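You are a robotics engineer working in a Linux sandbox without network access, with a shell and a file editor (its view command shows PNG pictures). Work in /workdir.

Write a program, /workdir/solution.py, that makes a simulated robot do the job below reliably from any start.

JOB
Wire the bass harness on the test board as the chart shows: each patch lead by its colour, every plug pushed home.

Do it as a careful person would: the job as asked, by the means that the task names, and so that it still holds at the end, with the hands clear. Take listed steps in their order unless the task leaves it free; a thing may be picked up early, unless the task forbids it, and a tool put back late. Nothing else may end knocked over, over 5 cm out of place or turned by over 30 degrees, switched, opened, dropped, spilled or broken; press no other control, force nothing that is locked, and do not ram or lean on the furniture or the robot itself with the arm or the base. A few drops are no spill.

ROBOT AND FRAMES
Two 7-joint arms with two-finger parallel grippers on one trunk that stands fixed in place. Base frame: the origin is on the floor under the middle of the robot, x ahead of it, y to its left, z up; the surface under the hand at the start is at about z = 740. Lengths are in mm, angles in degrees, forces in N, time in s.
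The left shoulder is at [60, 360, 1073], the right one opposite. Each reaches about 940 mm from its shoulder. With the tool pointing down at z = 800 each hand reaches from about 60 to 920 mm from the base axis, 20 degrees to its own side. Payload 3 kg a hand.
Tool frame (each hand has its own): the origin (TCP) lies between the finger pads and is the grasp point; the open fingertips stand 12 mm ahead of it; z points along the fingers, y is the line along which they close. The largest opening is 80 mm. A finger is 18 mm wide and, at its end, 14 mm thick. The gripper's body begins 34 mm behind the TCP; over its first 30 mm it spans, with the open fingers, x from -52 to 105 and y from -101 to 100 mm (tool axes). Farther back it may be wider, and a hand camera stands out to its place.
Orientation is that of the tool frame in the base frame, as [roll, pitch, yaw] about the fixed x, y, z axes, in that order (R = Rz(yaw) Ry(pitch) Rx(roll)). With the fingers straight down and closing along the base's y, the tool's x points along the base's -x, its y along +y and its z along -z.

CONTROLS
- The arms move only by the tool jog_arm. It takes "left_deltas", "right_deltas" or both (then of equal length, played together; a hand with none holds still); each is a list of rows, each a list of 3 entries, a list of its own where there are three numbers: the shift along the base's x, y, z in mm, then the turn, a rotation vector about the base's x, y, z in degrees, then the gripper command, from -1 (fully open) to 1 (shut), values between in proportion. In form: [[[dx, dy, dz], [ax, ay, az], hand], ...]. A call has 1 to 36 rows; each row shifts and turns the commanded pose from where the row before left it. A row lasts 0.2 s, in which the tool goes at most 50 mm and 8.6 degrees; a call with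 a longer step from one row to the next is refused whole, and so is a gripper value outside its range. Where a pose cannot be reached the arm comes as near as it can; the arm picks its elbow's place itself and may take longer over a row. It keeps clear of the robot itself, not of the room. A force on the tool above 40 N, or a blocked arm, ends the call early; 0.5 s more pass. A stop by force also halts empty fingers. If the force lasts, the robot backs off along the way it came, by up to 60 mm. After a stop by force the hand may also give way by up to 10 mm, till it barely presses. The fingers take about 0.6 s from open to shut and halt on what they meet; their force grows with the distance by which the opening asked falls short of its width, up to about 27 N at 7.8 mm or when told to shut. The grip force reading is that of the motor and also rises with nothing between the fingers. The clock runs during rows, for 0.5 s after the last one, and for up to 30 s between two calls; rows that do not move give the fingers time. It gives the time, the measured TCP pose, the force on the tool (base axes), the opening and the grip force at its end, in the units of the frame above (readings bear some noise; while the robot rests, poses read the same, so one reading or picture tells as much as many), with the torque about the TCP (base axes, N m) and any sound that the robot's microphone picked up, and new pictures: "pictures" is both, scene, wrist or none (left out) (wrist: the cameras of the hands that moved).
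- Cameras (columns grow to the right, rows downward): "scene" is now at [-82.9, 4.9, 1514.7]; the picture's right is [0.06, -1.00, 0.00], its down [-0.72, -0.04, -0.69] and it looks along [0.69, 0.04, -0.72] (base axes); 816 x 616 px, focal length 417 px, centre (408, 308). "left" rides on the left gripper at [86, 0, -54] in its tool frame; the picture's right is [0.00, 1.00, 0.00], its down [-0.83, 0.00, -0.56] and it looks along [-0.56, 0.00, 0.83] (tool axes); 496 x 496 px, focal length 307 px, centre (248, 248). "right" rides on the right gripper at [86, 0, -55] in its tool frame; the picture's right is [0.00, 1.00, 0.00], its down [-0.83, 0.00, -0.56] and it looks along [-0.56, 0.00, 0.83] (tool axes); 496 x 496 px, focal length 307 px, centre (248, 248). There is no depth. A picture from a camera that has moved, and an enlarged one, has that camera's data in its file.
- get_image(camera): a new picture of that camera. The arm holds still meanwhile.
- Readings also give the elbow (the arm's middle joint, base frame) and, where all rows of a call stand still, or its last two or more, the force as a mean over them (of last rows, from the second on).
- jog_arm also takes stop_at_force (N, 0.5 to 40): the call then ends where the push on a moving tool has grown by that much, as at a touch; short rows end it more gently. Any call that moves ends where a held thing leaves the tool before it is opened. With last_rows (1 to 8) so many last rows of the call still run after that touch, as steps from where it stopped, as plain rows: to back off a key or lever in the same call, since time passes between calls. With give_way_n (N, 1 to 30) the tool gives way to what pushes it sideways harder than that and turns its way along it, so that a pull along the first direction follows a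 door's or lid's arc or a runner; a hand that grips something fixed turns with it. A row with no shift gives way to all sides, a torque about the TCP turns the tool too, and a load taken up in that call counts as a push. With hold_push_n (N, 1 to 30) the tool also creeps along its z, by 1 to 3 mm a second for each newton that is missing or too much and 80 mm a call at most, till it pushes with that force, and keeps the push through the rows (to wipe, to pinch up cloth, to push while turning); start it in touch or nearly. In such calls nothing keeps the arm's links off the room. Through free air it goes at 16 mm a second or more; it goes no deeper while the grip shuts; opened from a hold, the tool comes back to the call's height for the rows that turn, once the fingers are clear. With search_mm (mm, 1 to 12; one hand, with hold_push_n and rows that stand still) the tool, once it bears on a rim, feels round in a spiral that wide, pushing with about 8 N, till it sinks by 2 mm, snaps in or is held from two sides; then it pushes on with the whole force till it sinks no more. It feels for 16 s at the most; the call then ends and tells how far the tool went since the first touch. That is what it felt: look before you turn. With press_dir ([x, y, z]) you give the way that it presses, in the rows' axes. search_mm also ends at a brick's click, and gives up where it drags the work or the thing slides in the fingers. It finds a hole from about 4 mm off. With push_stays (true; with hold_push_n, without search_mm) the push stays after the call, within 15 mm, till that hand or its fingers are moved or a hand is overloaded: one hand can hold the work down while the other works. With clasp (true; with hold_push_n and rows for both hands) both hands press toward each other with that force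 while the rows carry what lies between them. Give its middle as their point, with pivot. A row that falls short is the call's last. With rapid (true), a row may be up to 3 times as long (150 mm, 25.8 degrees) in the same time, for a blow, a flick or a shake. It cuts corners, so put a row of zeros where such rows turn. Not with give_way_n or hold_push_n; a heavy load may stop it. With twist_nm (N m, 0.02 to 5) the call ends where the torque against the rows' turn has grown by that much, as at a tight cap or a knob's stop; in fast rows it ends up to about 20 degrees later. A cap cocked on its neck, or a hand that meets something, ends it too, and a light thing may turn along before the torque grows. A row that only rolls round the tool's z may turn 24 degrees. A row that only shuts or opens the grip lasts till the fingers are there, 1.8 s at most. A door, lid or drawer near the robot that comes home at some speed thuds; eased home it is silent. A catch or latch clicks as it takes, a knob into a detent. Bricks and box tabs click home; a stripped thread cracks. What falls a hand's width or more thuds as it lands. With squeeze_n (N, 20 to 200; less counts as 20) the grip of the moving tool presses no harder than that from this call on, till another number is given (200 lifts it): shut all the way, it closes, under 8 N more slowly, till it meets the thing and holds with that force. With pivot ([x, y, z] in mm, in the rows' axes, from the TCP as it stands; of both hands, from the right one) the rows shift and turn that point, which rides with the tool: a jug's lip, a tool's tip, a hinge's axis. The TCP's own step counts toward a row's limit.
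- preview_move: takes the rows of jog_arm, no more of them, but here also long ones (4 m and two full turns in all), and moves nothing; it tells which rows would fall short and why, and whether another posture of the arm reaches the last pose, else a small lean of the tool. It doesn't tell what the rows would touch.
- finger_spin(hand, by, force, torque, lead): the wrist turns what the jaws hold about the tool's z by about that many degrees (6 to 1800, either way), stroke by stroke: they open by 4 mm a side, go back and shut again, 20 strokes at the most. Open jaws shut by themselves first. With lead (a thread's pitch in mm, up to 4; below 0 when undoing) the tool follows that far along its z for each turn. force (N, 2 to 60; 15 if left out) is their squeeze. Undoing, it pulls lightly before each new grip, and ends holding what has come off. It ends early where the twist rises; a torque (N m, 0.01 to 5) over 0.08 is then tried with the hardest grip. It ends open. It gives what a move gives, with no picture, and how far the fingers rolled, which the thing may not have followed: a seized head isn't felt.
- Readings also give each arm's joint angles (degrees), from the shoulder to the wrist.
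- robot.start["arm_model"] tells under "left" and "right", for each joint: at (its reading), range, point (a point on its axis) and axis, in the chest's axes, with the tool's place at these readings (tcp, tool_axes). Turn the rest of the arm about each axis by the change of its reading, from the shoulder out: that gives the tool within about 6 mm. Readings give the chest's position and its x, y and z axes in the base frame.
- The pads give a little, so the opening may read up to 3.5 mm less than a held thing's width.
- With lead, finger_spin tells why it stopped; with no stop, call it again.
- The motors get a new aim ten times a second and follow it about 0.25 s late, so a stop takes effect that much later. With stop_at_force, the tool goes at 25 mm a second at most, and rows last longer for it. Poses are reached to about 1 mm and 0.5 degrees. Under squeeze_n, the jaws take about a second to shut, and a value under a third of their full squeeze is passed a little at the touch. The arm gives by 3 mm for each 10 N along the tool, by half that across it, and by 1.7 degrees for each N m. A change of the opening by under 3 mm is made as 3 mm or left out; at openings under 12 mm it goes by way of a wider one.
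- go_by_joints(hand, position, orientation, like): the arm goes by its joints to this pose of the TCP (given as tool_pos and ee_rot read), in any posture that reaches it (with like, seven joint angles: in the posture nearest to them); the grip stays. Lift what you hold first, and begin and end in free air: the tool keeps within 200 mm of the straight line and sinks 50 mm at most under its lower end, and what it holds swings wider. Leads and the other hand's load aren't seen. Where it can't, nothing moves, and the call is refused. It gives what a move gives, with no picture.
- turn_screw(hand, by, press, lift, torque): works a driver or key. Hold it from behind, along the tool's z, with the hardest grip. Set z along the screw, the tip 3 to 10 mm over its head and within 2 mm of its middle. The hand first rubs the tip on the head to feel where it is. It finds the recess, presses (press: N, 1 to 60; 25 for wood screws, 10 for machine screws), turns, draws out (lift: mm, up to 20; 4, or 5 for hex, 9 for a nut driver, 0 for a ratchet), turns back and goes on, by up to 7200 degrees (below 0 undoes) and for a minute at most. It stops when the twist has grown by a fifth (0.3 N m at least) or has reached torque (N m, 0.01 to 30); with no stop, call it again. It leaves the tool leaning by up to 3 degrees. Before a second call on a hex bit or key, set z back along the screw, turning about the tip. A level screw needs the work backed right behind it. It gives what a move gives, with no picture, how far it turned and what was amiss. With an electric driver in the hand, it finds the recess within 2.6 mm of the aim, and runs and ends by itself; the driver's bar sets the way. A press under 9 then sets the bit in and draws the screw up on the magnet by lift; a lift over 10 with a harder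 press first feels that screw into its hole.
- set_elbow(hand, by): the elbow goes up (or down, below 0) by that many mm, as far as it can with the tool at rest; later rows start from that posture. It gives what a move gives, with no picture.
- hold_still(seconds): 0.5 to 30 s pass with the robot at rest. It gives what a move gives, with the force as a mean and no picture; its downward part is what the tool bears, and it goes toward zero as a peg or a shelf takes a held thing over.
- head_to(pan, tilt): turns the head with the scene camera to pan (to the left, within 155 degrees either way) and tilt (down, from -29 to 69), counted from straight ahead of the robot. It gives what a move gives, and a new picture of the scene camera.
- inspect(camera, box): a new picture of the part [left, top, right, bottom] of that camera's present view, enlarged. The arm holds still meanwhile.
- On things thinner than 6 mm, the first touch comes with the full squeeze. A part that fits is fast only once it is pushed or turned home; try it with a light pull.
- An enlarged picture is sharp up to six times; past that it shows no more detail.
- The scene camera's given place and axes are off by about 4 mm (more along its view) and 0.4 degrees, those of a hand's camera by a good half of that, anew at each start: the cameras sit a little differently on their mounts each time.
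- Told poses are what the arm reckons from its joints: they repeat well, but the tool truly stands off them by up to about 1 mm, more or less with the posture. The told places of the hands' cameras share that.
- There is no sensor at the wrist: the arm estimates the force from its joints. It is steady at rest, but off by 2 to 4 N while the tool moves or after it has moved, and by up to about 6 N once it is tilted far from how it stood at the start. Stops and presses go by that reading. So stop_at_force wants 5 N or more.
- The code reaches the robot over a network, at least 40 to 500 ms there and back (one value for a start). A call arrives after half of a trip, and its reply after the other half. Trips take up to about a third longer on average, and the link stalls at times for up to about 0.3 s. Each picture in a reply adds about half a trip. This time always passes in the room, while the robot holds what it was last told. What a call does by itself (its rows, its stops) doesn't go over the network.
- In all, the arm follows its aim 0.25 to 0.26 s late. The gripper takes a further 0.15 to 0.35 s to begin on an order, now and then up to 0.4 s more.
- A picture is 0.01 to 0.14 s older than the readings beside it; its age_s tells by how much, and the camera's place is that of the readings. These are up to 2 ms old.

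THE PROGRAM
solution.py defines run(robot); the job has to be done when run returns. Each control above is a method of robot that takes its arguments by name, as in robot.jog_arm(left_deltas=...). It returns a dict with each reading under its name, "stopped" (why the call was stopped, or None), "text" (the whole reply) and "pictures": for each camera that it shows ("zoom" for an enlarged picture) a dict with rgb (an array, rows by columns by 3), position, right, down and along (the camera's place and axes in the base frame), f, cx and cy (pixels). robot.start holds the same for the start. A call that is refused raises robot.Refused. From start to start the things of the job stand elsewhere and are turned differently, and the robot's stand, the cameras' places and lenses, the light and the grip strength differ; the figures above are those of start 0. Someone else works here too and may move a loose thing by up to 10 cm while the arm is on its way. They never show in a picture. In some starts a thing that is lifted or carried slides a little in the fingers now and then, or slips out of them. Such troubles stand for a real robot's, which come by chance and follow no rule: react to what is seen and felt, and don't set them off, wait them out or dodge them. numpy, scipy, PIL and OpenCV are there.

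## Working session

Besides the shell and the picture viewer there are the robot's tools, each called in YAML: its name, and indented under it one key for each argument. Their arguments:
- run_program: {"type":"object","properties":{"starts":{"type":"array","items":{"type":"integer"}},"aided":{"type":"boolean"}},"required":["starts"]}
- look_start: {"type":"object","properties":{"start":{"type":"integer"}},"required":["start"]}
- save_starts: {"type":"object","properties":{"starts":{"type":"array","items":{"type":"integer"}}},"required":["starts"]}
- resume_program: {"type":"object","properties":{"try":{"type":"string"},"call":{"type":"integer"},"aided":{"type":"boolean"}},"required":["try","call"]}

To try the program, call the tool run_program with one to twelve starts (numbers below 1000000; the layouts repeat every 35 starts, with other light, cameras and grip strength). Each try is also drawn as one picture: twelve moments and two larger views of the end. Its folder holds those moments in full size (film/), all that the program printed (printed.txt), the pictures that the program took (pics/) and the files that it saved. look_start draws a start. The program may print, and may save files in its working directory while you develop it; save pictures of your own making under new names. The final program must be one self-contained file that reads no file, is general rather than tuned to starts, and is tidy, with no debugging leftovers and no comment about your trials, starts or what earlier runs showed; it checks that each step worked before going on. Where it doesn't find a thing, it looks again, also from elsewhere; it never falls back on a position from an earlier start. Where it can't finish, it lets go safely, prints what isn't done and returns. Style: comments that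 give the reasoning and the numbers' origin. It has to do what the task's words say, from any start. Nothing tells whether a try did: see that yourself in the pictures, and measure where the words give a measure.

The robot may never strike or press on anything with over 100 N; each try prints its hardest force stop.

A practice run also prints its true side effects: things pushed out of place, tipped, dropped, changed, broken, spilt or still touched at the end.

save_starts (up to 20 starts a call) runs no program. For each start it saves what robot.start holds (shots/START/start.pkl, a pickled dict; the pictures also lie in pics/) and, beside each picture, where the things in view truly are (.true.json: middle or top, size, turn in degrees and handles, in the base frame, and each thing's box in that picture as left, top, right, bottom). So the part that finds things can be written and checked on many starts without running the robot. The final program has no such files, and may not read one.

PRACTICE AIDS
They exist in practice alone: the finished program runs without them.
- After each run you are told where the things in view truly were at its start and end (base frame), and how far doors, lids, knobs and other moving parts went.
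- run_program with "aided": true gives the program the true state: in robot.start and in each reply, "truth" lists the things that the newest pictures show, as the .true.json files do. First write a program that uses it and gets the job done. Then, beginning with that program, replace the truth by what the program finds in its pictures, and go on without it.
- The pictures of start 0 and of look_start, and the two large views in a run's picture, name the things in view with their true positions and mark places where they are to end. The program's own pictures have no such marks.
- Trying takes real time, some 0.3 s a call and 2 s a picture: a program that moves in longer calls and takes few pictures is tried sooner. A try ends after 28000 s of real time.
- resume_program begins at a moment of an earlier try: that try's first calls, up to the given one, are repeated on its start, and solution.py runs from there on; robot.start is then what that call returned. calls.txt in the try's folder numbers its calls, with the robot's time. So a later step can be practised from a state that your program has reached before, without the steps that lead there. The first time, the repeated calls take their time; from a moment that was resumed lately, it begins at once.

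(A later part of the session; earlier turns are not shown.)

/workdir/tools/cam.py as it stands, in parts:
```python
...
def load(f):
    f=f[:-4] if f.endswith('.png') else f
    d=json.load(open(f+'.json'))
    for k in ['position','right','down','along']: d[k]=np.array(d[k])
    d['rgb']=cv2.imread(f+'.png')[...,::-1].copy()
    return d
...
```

View /workdir/v/a.png

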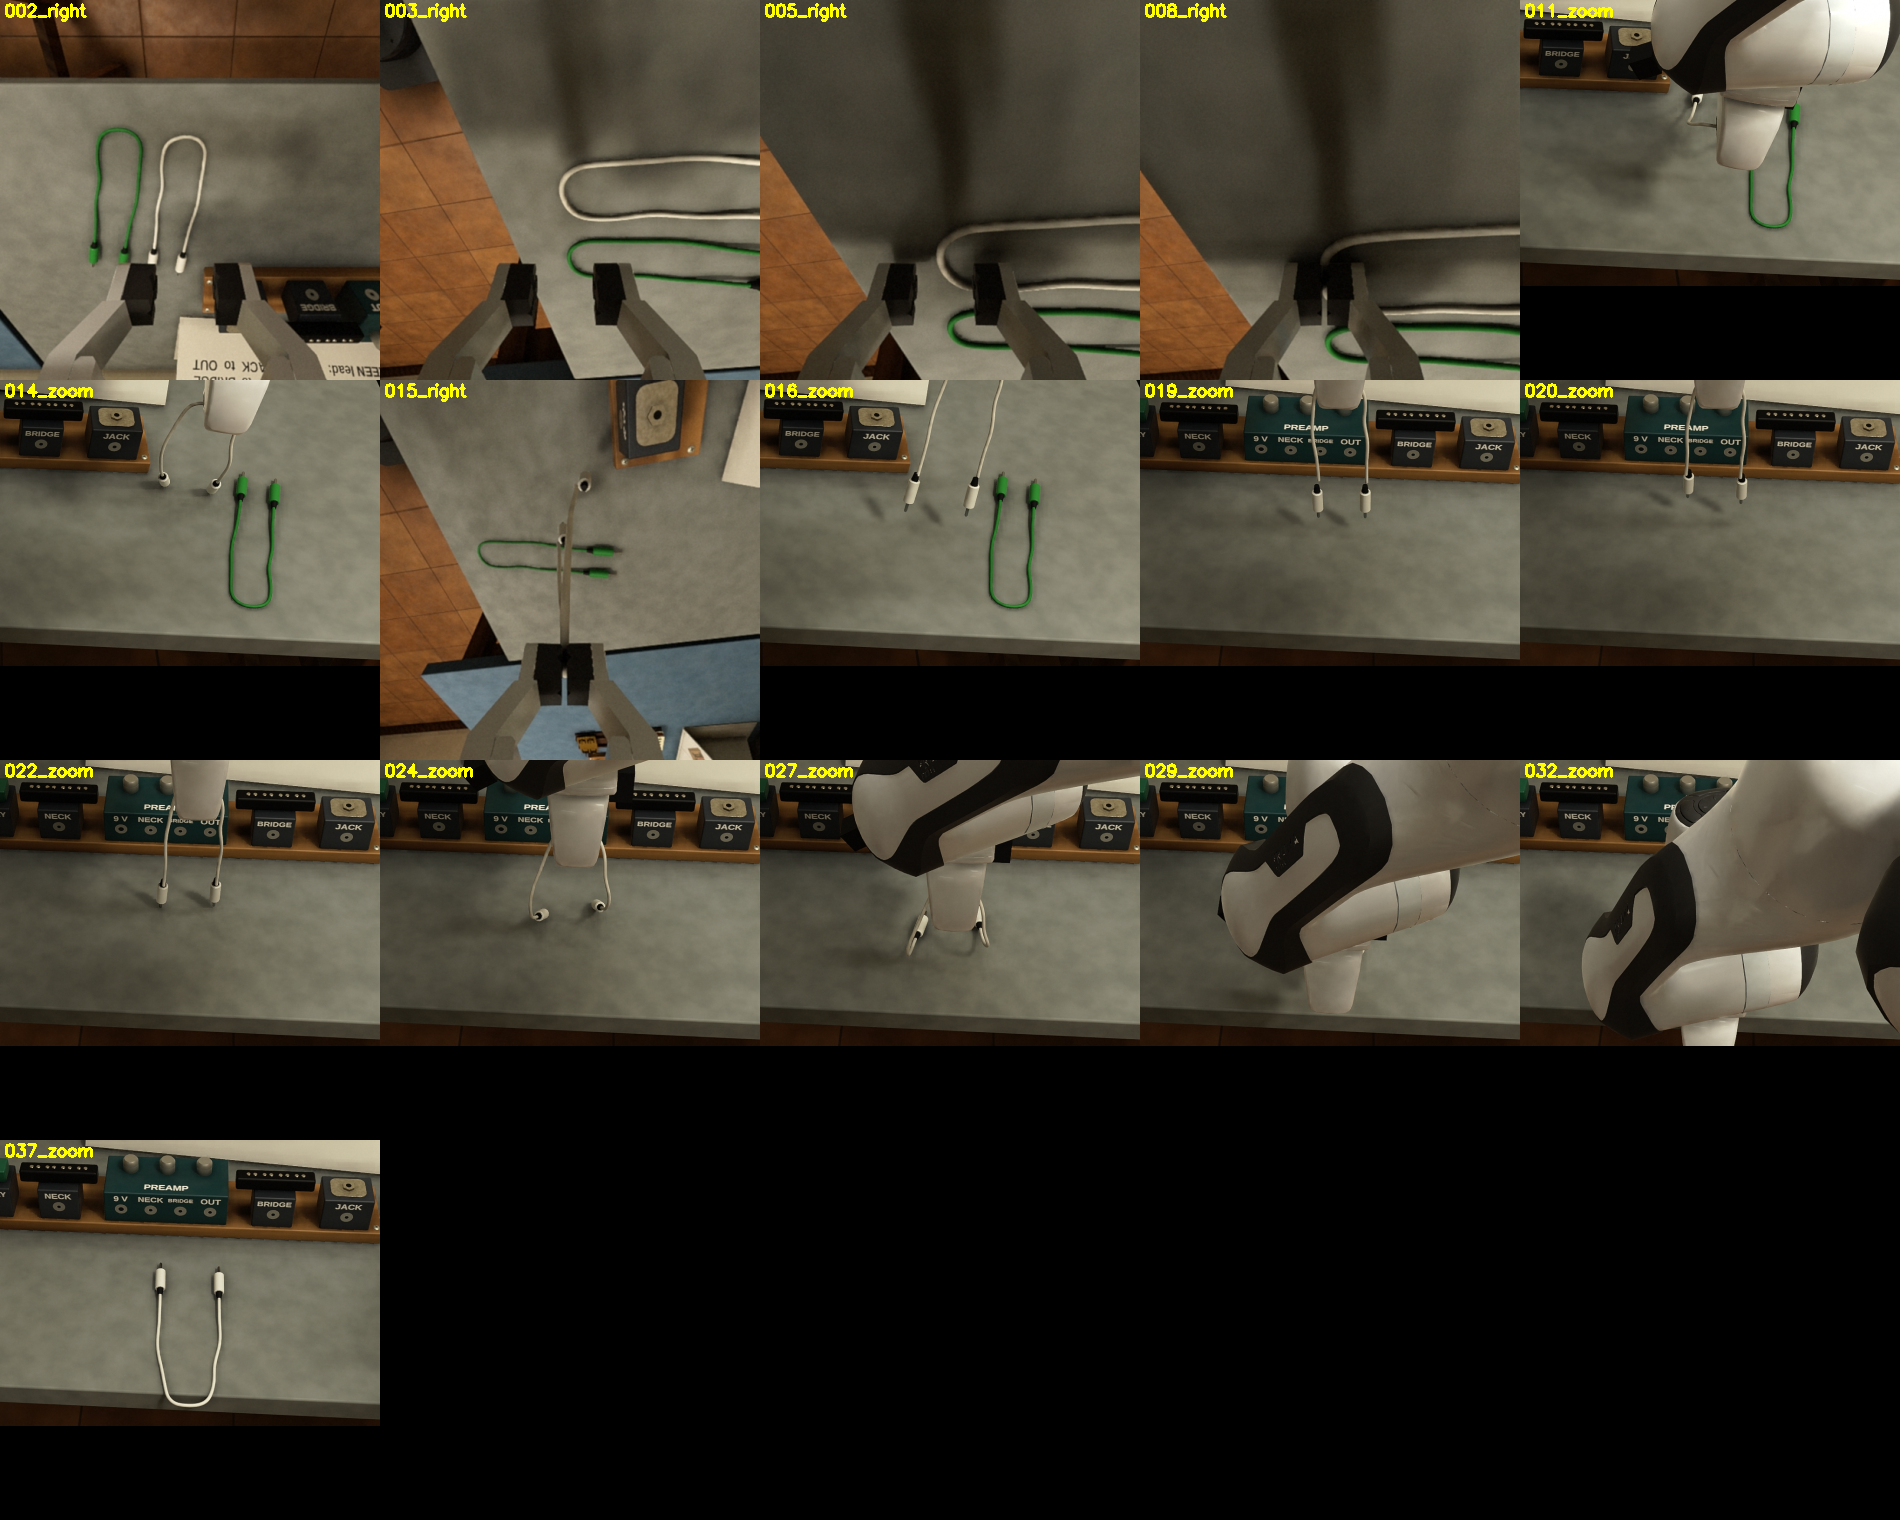

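```bash
cd /workdir && ls && cat tools/cam.py tools/head.py tools/t_board.py tools/survey_prog.py tools/pics.py tools/mont.py
```

```text
boards.pkl
pics
runs
shots
solution.py
start0
tools
v
import json,cv2,numpy as np
def load(f):
    f=f[:-4] if f.endswith('.png') else f
    d=json.load(open(f+'.json'))
    for k in ['position','right','down','along']: d[k]=np.array(d[k])
    d['rgb']=cv2.imread(f+'.png')[...,::-1].copy()
    return d
def ray(c,u,v):
    d=c['along']+c['right']*(u-c['cx'])/c['f']+c['down']*(v-c['cy'])/c['f'];return d/np.linalg.norm(d)
def onz(c,u,v,z):
    d=ray(c,u,v);return c['position']+d*(z-c['position'][2])/d[2]
def proj(c,P):
    D=np.asarray(P,float)-c['position'];z=D@c['along']
    return np.stack([c['cx']+c['f']*(D@c['right'])/z,c['cy']+c['f']*(D@c['down'])/z],-1)
def tri(obs):
    A=np.zeros((3,3));b=np.zeros(3)
    for c,u,v in obs:
        d=ray(c,u,v);M=np.eye(3)-np.outer(d,d);A+=M;b+=M@c['position']
    P=np.linalg.solve(A,b)
    return P,[np.round(proj(c,P)-[u,v],1).tolist() for c,u,v in obs]
def ortho(c,z,x0,x1,y0,y1,s):
    # top view: up = +x, left = +y
    X,Y=np.meshgrid(np.arange(x1,x0,-1/s),np.arange(y1,y0,-1/s),indexing='ij')
    uv=proj(c,np.stack([X,Y,np.full_like(X,z)],-1)).astype(np.float32)
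    return cv2.remap(c['rgb'],uv[...,0]-.5,uv[...,1]-.5,cv2.INTER_CUBIC)
def onplane(c,u,v,P,n):
    d=ray(c,u,v);return c['position']+d*((np.array(P)-c['position'])@n)/(d@n)
import pickle,glob
def survey(s):
    f=[g for k in ('012','013','014') for g in glob.glob(f'runs/{k}_start{s}/survey.pkl')][0]
    return pickle.load(open(f,'rb'))
import numpy as np, pickle
from scipy.spatial.transform import Rotation as Ro
np.set_printoptions(precision=1,suppress=True,linewidth=160)
def Rof(r,h): return Ro.from_euler('xyz',r[h+'_ee_rot'],degrees=True).as_matrix()
def Rz(a): return Ro.from_euler('z',a,degrees=True).as_matrix()
def ori(yaw,pitch=0,roll=0):
    return Rz(yaw)@Ro.from_euler('x',roll,degrees=True).as_matrix()@Ro.from_euler('y',-pitch,degrees=True).as_matrix()@np.diag([-1.,1,-1])
def proj(c,P):
    D=np.asarray(P,float)-c['position'];z=D@c['along']
    return np.stack([c['cx']+c['f']*(D@c['right'])/z,c['cy']+c['f']*(D@c['down'])/z],-1)
class B:
    def __init__(s,robot):
        s.robot=robot;s.r=robot.start;s.g={'left':-1,'right':-1};s.pics=dict(robot.start.get("pictures") or {});s.n=0
        s.P={h:np.array(s.r[h+'_tool_pos']) for h in s.g};s.R={h:Rof(s.r,h) for h in s.g}
        for h in s.g:
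            if s.r[h+'_grip_force']>10: s.g[h]=1
            else: s.g[h]=1-s.r[h+'_grip_width']/40
    def up(s,r,h,tag=''):
        s.r=r;s.pics.update(r.get('pictures') or {});s.n+=1
        if h and r['stopped']: s.P[h]=np.array(r[h+'_tool_pos']);s.R[h]=Rof(r,h)
        if h: print(s.n,tag,h,np.array(r[h+'_tool_pos']),np.array(r[h+'_ee_rot']),'F',np.array(r[h+'_force']),'w',r[h+'_grip_width'],r[h+'_grip_force'],[l[:110] for l in r['text'].split('\n') if not l.startswith(('left','right','t:','chest','head','stops so'))])
        return r
    def go(s,h,p,R,w=None,step=35,tail=1,**k):
        if w is not None: s.g[h]=1-w/40
        r=s.r;d=np.array(p)-s.P[h];wv=Ro.from_matrix(R@s.R[h].T).as_rotvec(degrees=True);s.P[h]=np.array(p,float);s.R[h]=R
        n=int(max(np.linalg.norm(d)/step,np.linalg.norm(wv)/7))+1
        rows=[[(d/n).tolist(),(wv/n).tolist(),s.g[h]]]*n+[[[0,0,0],[0,0,0],s.g[h]]]*tail
        k.setdefault('pictures','none')
        while len(rows)>36:
            s.up(s.robot.jog_arm(**{h+'_deltas':rows[:36]},pictures='none'),h);rows=rows[36:]
        return s.up(s.robot.jog_arm(**{h+'_deltas':rows},**k),h)
    def grip(s,h,w,n=5,**k):
        s.g[h]=1-w/40;k.setdefault('pictures','none')
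        return s.up(s.robot.jog_arm(**{h+'_deltas':[[[0,0,0],[0,0,0],s.g[h]]]*n},**k),h,'grip')
    def zoom(s,cam,P,half):
        
        if cam not in s.pics: s.pics.update(s.robot.get_image(camera=cam)["pictures"])
        c=s.pics[cam];u,v=proj(c,P);H,W=c['rgb'].shape[:2];hv=half*H/W
        u=np.clip(u,half,W-half);v=np.clip(v,hv,H-hv)
        r=s.robot.inspect(camera=cam,box=[int(u-half),int(v-hv),int(u+half),int(v+hv)]);s.n+=1
        return r
import sys;sys.path.insert(0,'tools')
from cam import *
from mont import mont
np.set_printoptions(precision=1,suppress=True)
V=np.array([218,130,54,18,-18,-54,-130,-218.])
def find_board(c):
    x0,x1,y0,y1=450,950,-450,400
    im=ortho(c,779.3,x0,x1,y0,y1,1).astype(np.float32)
    g=np.log(im.mean(2)+8)
    r=np.hypot(*np.mgrid[-12:13,-12:13])
    f=lambda m:cv2.filter2D(g,-1,(m/m.sum()).astype(np.float32))
    ring=f((r>3.5)&(r<6.3));resp=np.minimum(ring-f((r>8.5)&(r<11)),2*(ring-f(r<1.5)))
    resp=np.clip(cv2.dilate(resp,np.ones((3,3))),0,.6)
    best=(0,)
    for yaw in np.arange(-15,15.1,.4):
        a=np.radians(yaw);S=0
        for v in V: S=S+np.roll(resp,(int(round(-v*np.sin(a))),int(round(v*np.cos(a)))),(0,1))
        S=cv2.GaussianBlur(S,(0,0),1)
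        i,j=np.unravel_index(S.argmax(),S.shape)
        if S[i,j]>best[0]: best=(S[i,j],x1-i,y1-j,yaw)
    return best
if __name__=='__main__':
  ims=[];B={}
  for s in range(35):
    d=survey(s);sc,x,y,yaw=find_board(d['zm']);B[s]=(x,y,yaw)
    ch=[t for t in d['truth'] if 'chart' in t['name']]
    a=np.radians(yaw);Rb=np.array([[np.cos(a),np.sin(a)],[-np.sin(a),np.cos(a)]])
    print(s,round(sc,1),x,y,round(yaw,1),'f',d['scene']['f'],d['left']['f'],d['right']['f'],[(Rb@(np.array(t['centre'][:2])-[x,y]),round(t['yaw']+90-yaw)) for t in ch])
    im=np.concatenate([ortho(d['left'],746,x-200,x+260,y+150,y+520,.85),np.zeros((391,4,3),np.uint8),ortho(d['right'],746,x-200,x+260,y-520,y-150,.85)],1)
    ims.append(np.clip(im[...,::-1]*(110/np.median(im[im>0])),0,255).astype(np.uint8))
  print(ch)
  pickle.dump(B,open('boards.pkl','wb'))
  for k in range(3): mont(ims[k*12:k*12+12],3,f'v/top{k}.png',list(range(k*12,k*12+12)))
import numpy as np, pickle
from scipy.spatial.transform import Rotation as Ro
np.set_printoptions(precision=1,suppress=True,linewidth=160)
def Rof(r,h): return Ro.from_euler('xyz',r[h+'_ee_rot'],degrees=True).as_matrix()
def Rz(a): return Ro.from_euler('z',a,degrees=True).as_matrix()
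def ori(yaw,pitch=0,roll=0):
    return Rz(yaw)@Ro.from_euler('x',roll,degrees=True).as_matrix()@Ro.from_euler('y',-pitch,degrees=True).as_matrix()@np.diag([-1.,1,-1])
def proj(c,P):
    D=np.asarray(P,float)-c['position'];z=D@c['along']
    return np.stack([c['cx']+c['f']*(D@c['right'])/z,c['cy']+c['f']*(D@c['down'])/z],-1)
class B:
    def __init__(s,robot):
        s.robot=robot;s.r=robot.start;s.g={'left':-1,'right':-1};s.pics=dict(robot.start.get("pictures") or {});s.n=0
        s.P={h:np.array(s.r[h+'_tool_pos']) for h in s.g};s.R={h:Rof(s.r,h) for h in s.g}
        for h in s.g:
            if s.r[h+'_grip_force']>10: s.g[h]=1
            else: s.g[h]=1-s.r[h+'_grip_width']/40
    def up(s,r,h,tag=''):
        s.r=r;s.pics.update(r.get('pictures') or {});s.n+=1
        if h and r['stopped']: s.P[h]=np.array(r[h+'_tool_pos']);s.R[h]=Rof(r,h)
        if h: print(s.n,tag,h,np.array(r[h+'_tool_pos']),np.array(r[h+'_ee_rot']),'F',np.array(r[h+'_force']),'w',r[h+'_grip_width'],r[h+'_grip_force'],[l[:110] for l in r['text'].split('\n') if not l.startswith(('left','right','t:','chest','head','stops so'))])
        return r
    def go(s,h,p,R,w=None,step=35,tail=1,**k):
        if w is not None: s.g[h]=1-w/40
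        r=s.r;d=np.array(p)-s.P[h];wv=Ro.from_matrix(R@s.R[h].T).as_rotvec(degrees=True);s.P[h]=np.array(p,float);s.R[h]=R
        n=int(max(np.linalg.norm(d)/step,np.linalg.norm(wv)/7))+1
        rows=[[(d/n).tolist(),(wv/n).tolist(),s.g[h]]]*n+[[[0,0,0],[0,0,0],s.g[h]]]*tail
        k.setdefault('pictures','none')
        while len(rows)>36:
            s.up(s.robot.jog_arm(**{h+'_deltas':rows[:36]},pictures='none'),h);rows=rows[36:]
        return s.up(s.robot.jog_arm(**{h+'_deltas':rows},**k),h)
    def grip(s,h,w,n=5,**k):
        s.g[h]=1-w/40;k.setdefault('pictures','none')
        return s.up(s.robot.jog_arm(**{h+'_deltas':[[[0,0,0],[0,0,0],s.g[h]]]*n},**k),h,'grip')
    def zoom(s,cam,P,half):
        
        if cam not in s.pics: s.pics.update(s.robot.get_image(camera=cam)["pictures"])
        c=s.pics[cam];u,v=proj(c,P);H,W=c['rgb'].shape[:2];hv=half*H/W
        u=np.clip(u,half,W-half);v=np.clip(v,hv,H-hv)
        r=s.robot.inspect(camera=cam,box=[int(u-half),int(v-hv),int(u+half),int(v+hv)]);s.n+=1
        return r
def both(b,T,**k):
    D={};n=1
    for h,(p,R) in T.items():
        D[h]=(np.array(p)-b.P[h],Ro.from_matrix(R@b.R[h].T).as_rotvec(degrees=True));b.P[h]=np.array(p,float);b.R[h]=R
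        n=max(n,int(max(np.linalg.norm(D[h][0])/40,np.linalg.norm(D[h][1])/7))+1)
    r=b.robot.jog_arm(**{h+'_deltas':[[(d/n).tolist(),(w/n).tolist(),-1]]*n+[[[0,0,0],[0,0,0],-1]]*2 for h,(d,w) in D.items()},**k)
    b.up(r,None)
    if r['stopped']: print(r['stopped'])
    return r
def run(robot):
    b=B(robot);out={}
    r=both(b,{'left':([400,500,1060],ori(0)),'right':([400,-530,1060],ori(0))},pictures='scene')
    out['scene']=r['pictures']['scene'];T=list(r.get('truth',{}).get('things',[]) if isinstance(r.get('truth'),dict) else r.get('truth') or [])
    for n,P,half in (('zl',[680,330,760],112),('zm',[740,-30,810],135),('zr',[680,-380,760],112)):
        out[n]=b.zoom('scene',P,half)['pictures']['zoom']
    r=both(b,{'left':([680,250,975],ori(0,-10)),'right':([680,-350,975],ori(0,-10))},pictures='wrist')
    out['left']=r['pictures']['left'];out['right']=r['pictures']['right']
    out['truth']=T
    pickle.dump(out,open('survey.pkl','wb'))
import sys,glob;sys.path.insert(0,'tools')
from mont import *
# usage: pics.py run [first last] [cols] [size]
a=sys.argv;lo=int(a[2]) if len(a)>2 else 1;hi=int(a[3]) if len(a)>3 else 9999;cols=int(a[4]) if len(a)>4 else 4;sz=int(a[5]) if len(a)>5 else 400
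d=glob.glob('runs/%s*'%a[1])[0]
fs=[f for f in sorted(glob.glob(d+'/pics/*.png')) if lo<=int(f.split('/')[-1].split('_')[0])<=hi]
ims=[cv2.imread(f) for f in fs]
ims=[cv2.resize(i,(sz,sz*i.shape[0]//i.shape[1]),interpolation=cv2.INTER_AREA) for i in ims]
mont(ims,cols,'v/a.png',[f.split('/')[-1][:-4] for f in fs]);print(len(fs))
import sys,cv2,numpy as np
def mont(ims,cols,out,labels=None):
    h=max(i.shape[0] for i in ims);w=max(i.shape[1] for i in ims)
    rows=(len(ims)+cols-1)//cols
    M=np.zeros((rows*h,cols*w,3),np.uint8)
    for k,i in enumerate(ims):
        i=i.copy()
        if labels: cv2.putText(i,str(labels[k]),(4,16),0,0.55,(0,255,255),2)
        M[k//cols*h:k//cols*h+i.shape[0],k%cols*w:k%cols*w+i.shape[1]]=i
    cv2.imwrite(out,M)
if __name__=='__main__':
    out=sys.argv[1];cols=int(sys.argv[2]);fs=sys.argv[3:]
    mont([cv2.imread(f) for f in fs],cols,out,[f.split('/')[-1][:-4] for f in fs])
```

View /workdir/start0/pics/000_scene.png

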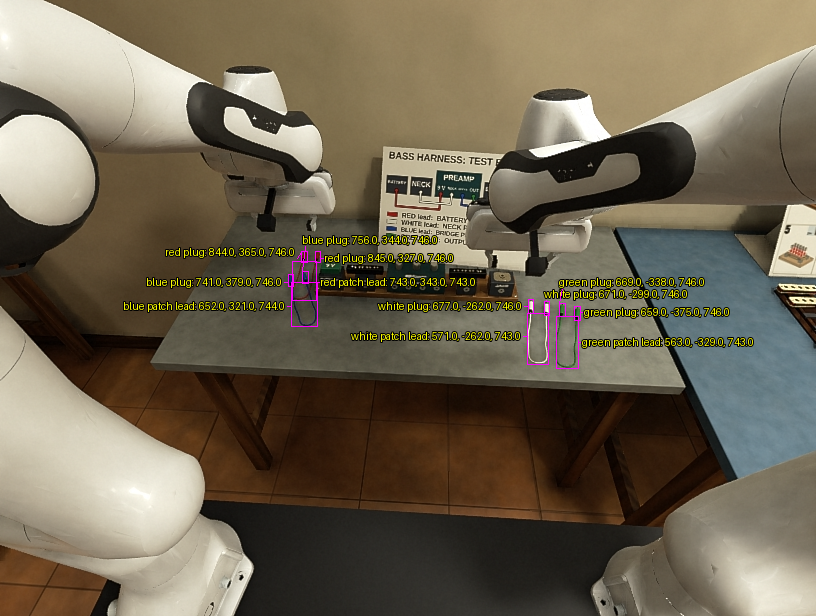

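```bash
cd /workdir && ls v | head -50; ls shots/0 shots/0/pics; python3 -c "
import json
d=json.load(open('shots/0/pics/000_scene.true.json'))
print(json.dumps(d)[:2500])"
```

```text
a.png
b.png
sc0.png
sc1.png
sc2.png
top0.png
top1.png
top2.png
shots/0:
pics
start.pkl

shots/0/pics:
000_left.json
000_left.png
000_left.true.json
000_right.json
000_right.png
000_right.true.json
000_scene.json
000_scene.png
000_scene.true.json
{"time_s": 0.0, "things": [{"name": "red patch lead", "centre": [743.0, 343.0, 743.0], "corners": [[678.0, 355.0, 742.0], [681.0, 324.0, 742.0], [824.0, 327.0, 745.0], [823.0, 365.0, 745.0]], "top_z": 746.0, "box": [292, 261, 316, 300]}, {"name": "red plug", "centre": [844.0, 365.0, 746.0], "size": [11.0, 11.0, 46.0], "yaw": -88.0, "tilt": 90, "foot_top_z": [740.0, 751.0], "box": [301, 251, 307, 262]}, {"name": "red plug", "centre": [845.0, 327.0, 746.0], "size": [11.0, 11.0, 46.0], "yaw": -88.0, "tilt": 90, "foot_top_z": [740.0, 751.0], "box": [315, 251, 320, 262]}, {"name": "white patch lead", "centre": [571.0, -262.0, 743.0], "corners": [[503.0, -267.0, 742.0], [647.0, -295.0, 745.0], [654.0, -258.0, 745.0], [505.0, -238.0, 742.0]], "top_z": 746.0, "box": [527, 313, 548, 364]}, {"name": "white plug", "centre": [677.0, -262.0, 746.0], "size": [11.0, 11.0, 51.0], "yaw": -100.0, "tilt": 90, "foot_top_z": [740.0, 751.0], "box": [528, 299, 533, 313]}, {"name": "white plug", "centre": [671.0, -299.0, 746.0], "size": [11.0, 11.0, 51.0], "yaw": -100.0, "tilt": 90, "foot_top_z": [740.0, 751.0], "box": [544, 301, 549, 315]}, {"name": "blue patch lead", "centre": [652.0, 321.0, 744.0], "corners": [[584.0, 307.0, 742.0], [597.0, 282.0, 742.0], [734.0, 335.0, 746.0], [720.0, 371.0, 746.0]], "top_z": 746.0, "box": [291, 282, 317, 326]}, {"name": "blue plug",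 "centre": [741.0, 379.0, 746.0], "size": [11.0, 11.0, 51.0], "yaw": -68.0, "tilt": 89, "foot_top_z": [740.0, 752.0], "box": [288, 274, 293, 286]}, {"name": "blue plug", "centre": [756.0, 344.0, 746.0], "size": [11.0, 11.0, 51.0], "yaw": -66.0, "tilt": 89, "foot_top_z": [740.0, 752.0], "box": [302, 271, 308, 283]}, {"name": "green patch lead", "centre": [563.0, -329.0, 743.0], "corners": [[495.0, -328.0, 742.0], [636.0, -369.0, 745.0], [646.0, -332.0, 745.0], [500.0, -299.0, 742.0]], "top_z": 746.0, "box": [556, 316, 578, 368]}, {"name": "green plug", "centre": [669.0, -338.0, 746.0], "size": [11.0, 11.0, 51.0], "yaw": -105.0, "tilt": 90, "foot_top_z": [740.0, 751.0], "box": [559, 303, 565, 316]}, {"name": "green plug", "centre": [659.0, -375.0, 746.0], "size": [11.0, 11.0, 51.0], "yaw": -105.0, "tilt": 90, "foot_top_z": [740.0, 751.0], "box": [574, 306, 580, 320]}]}
```

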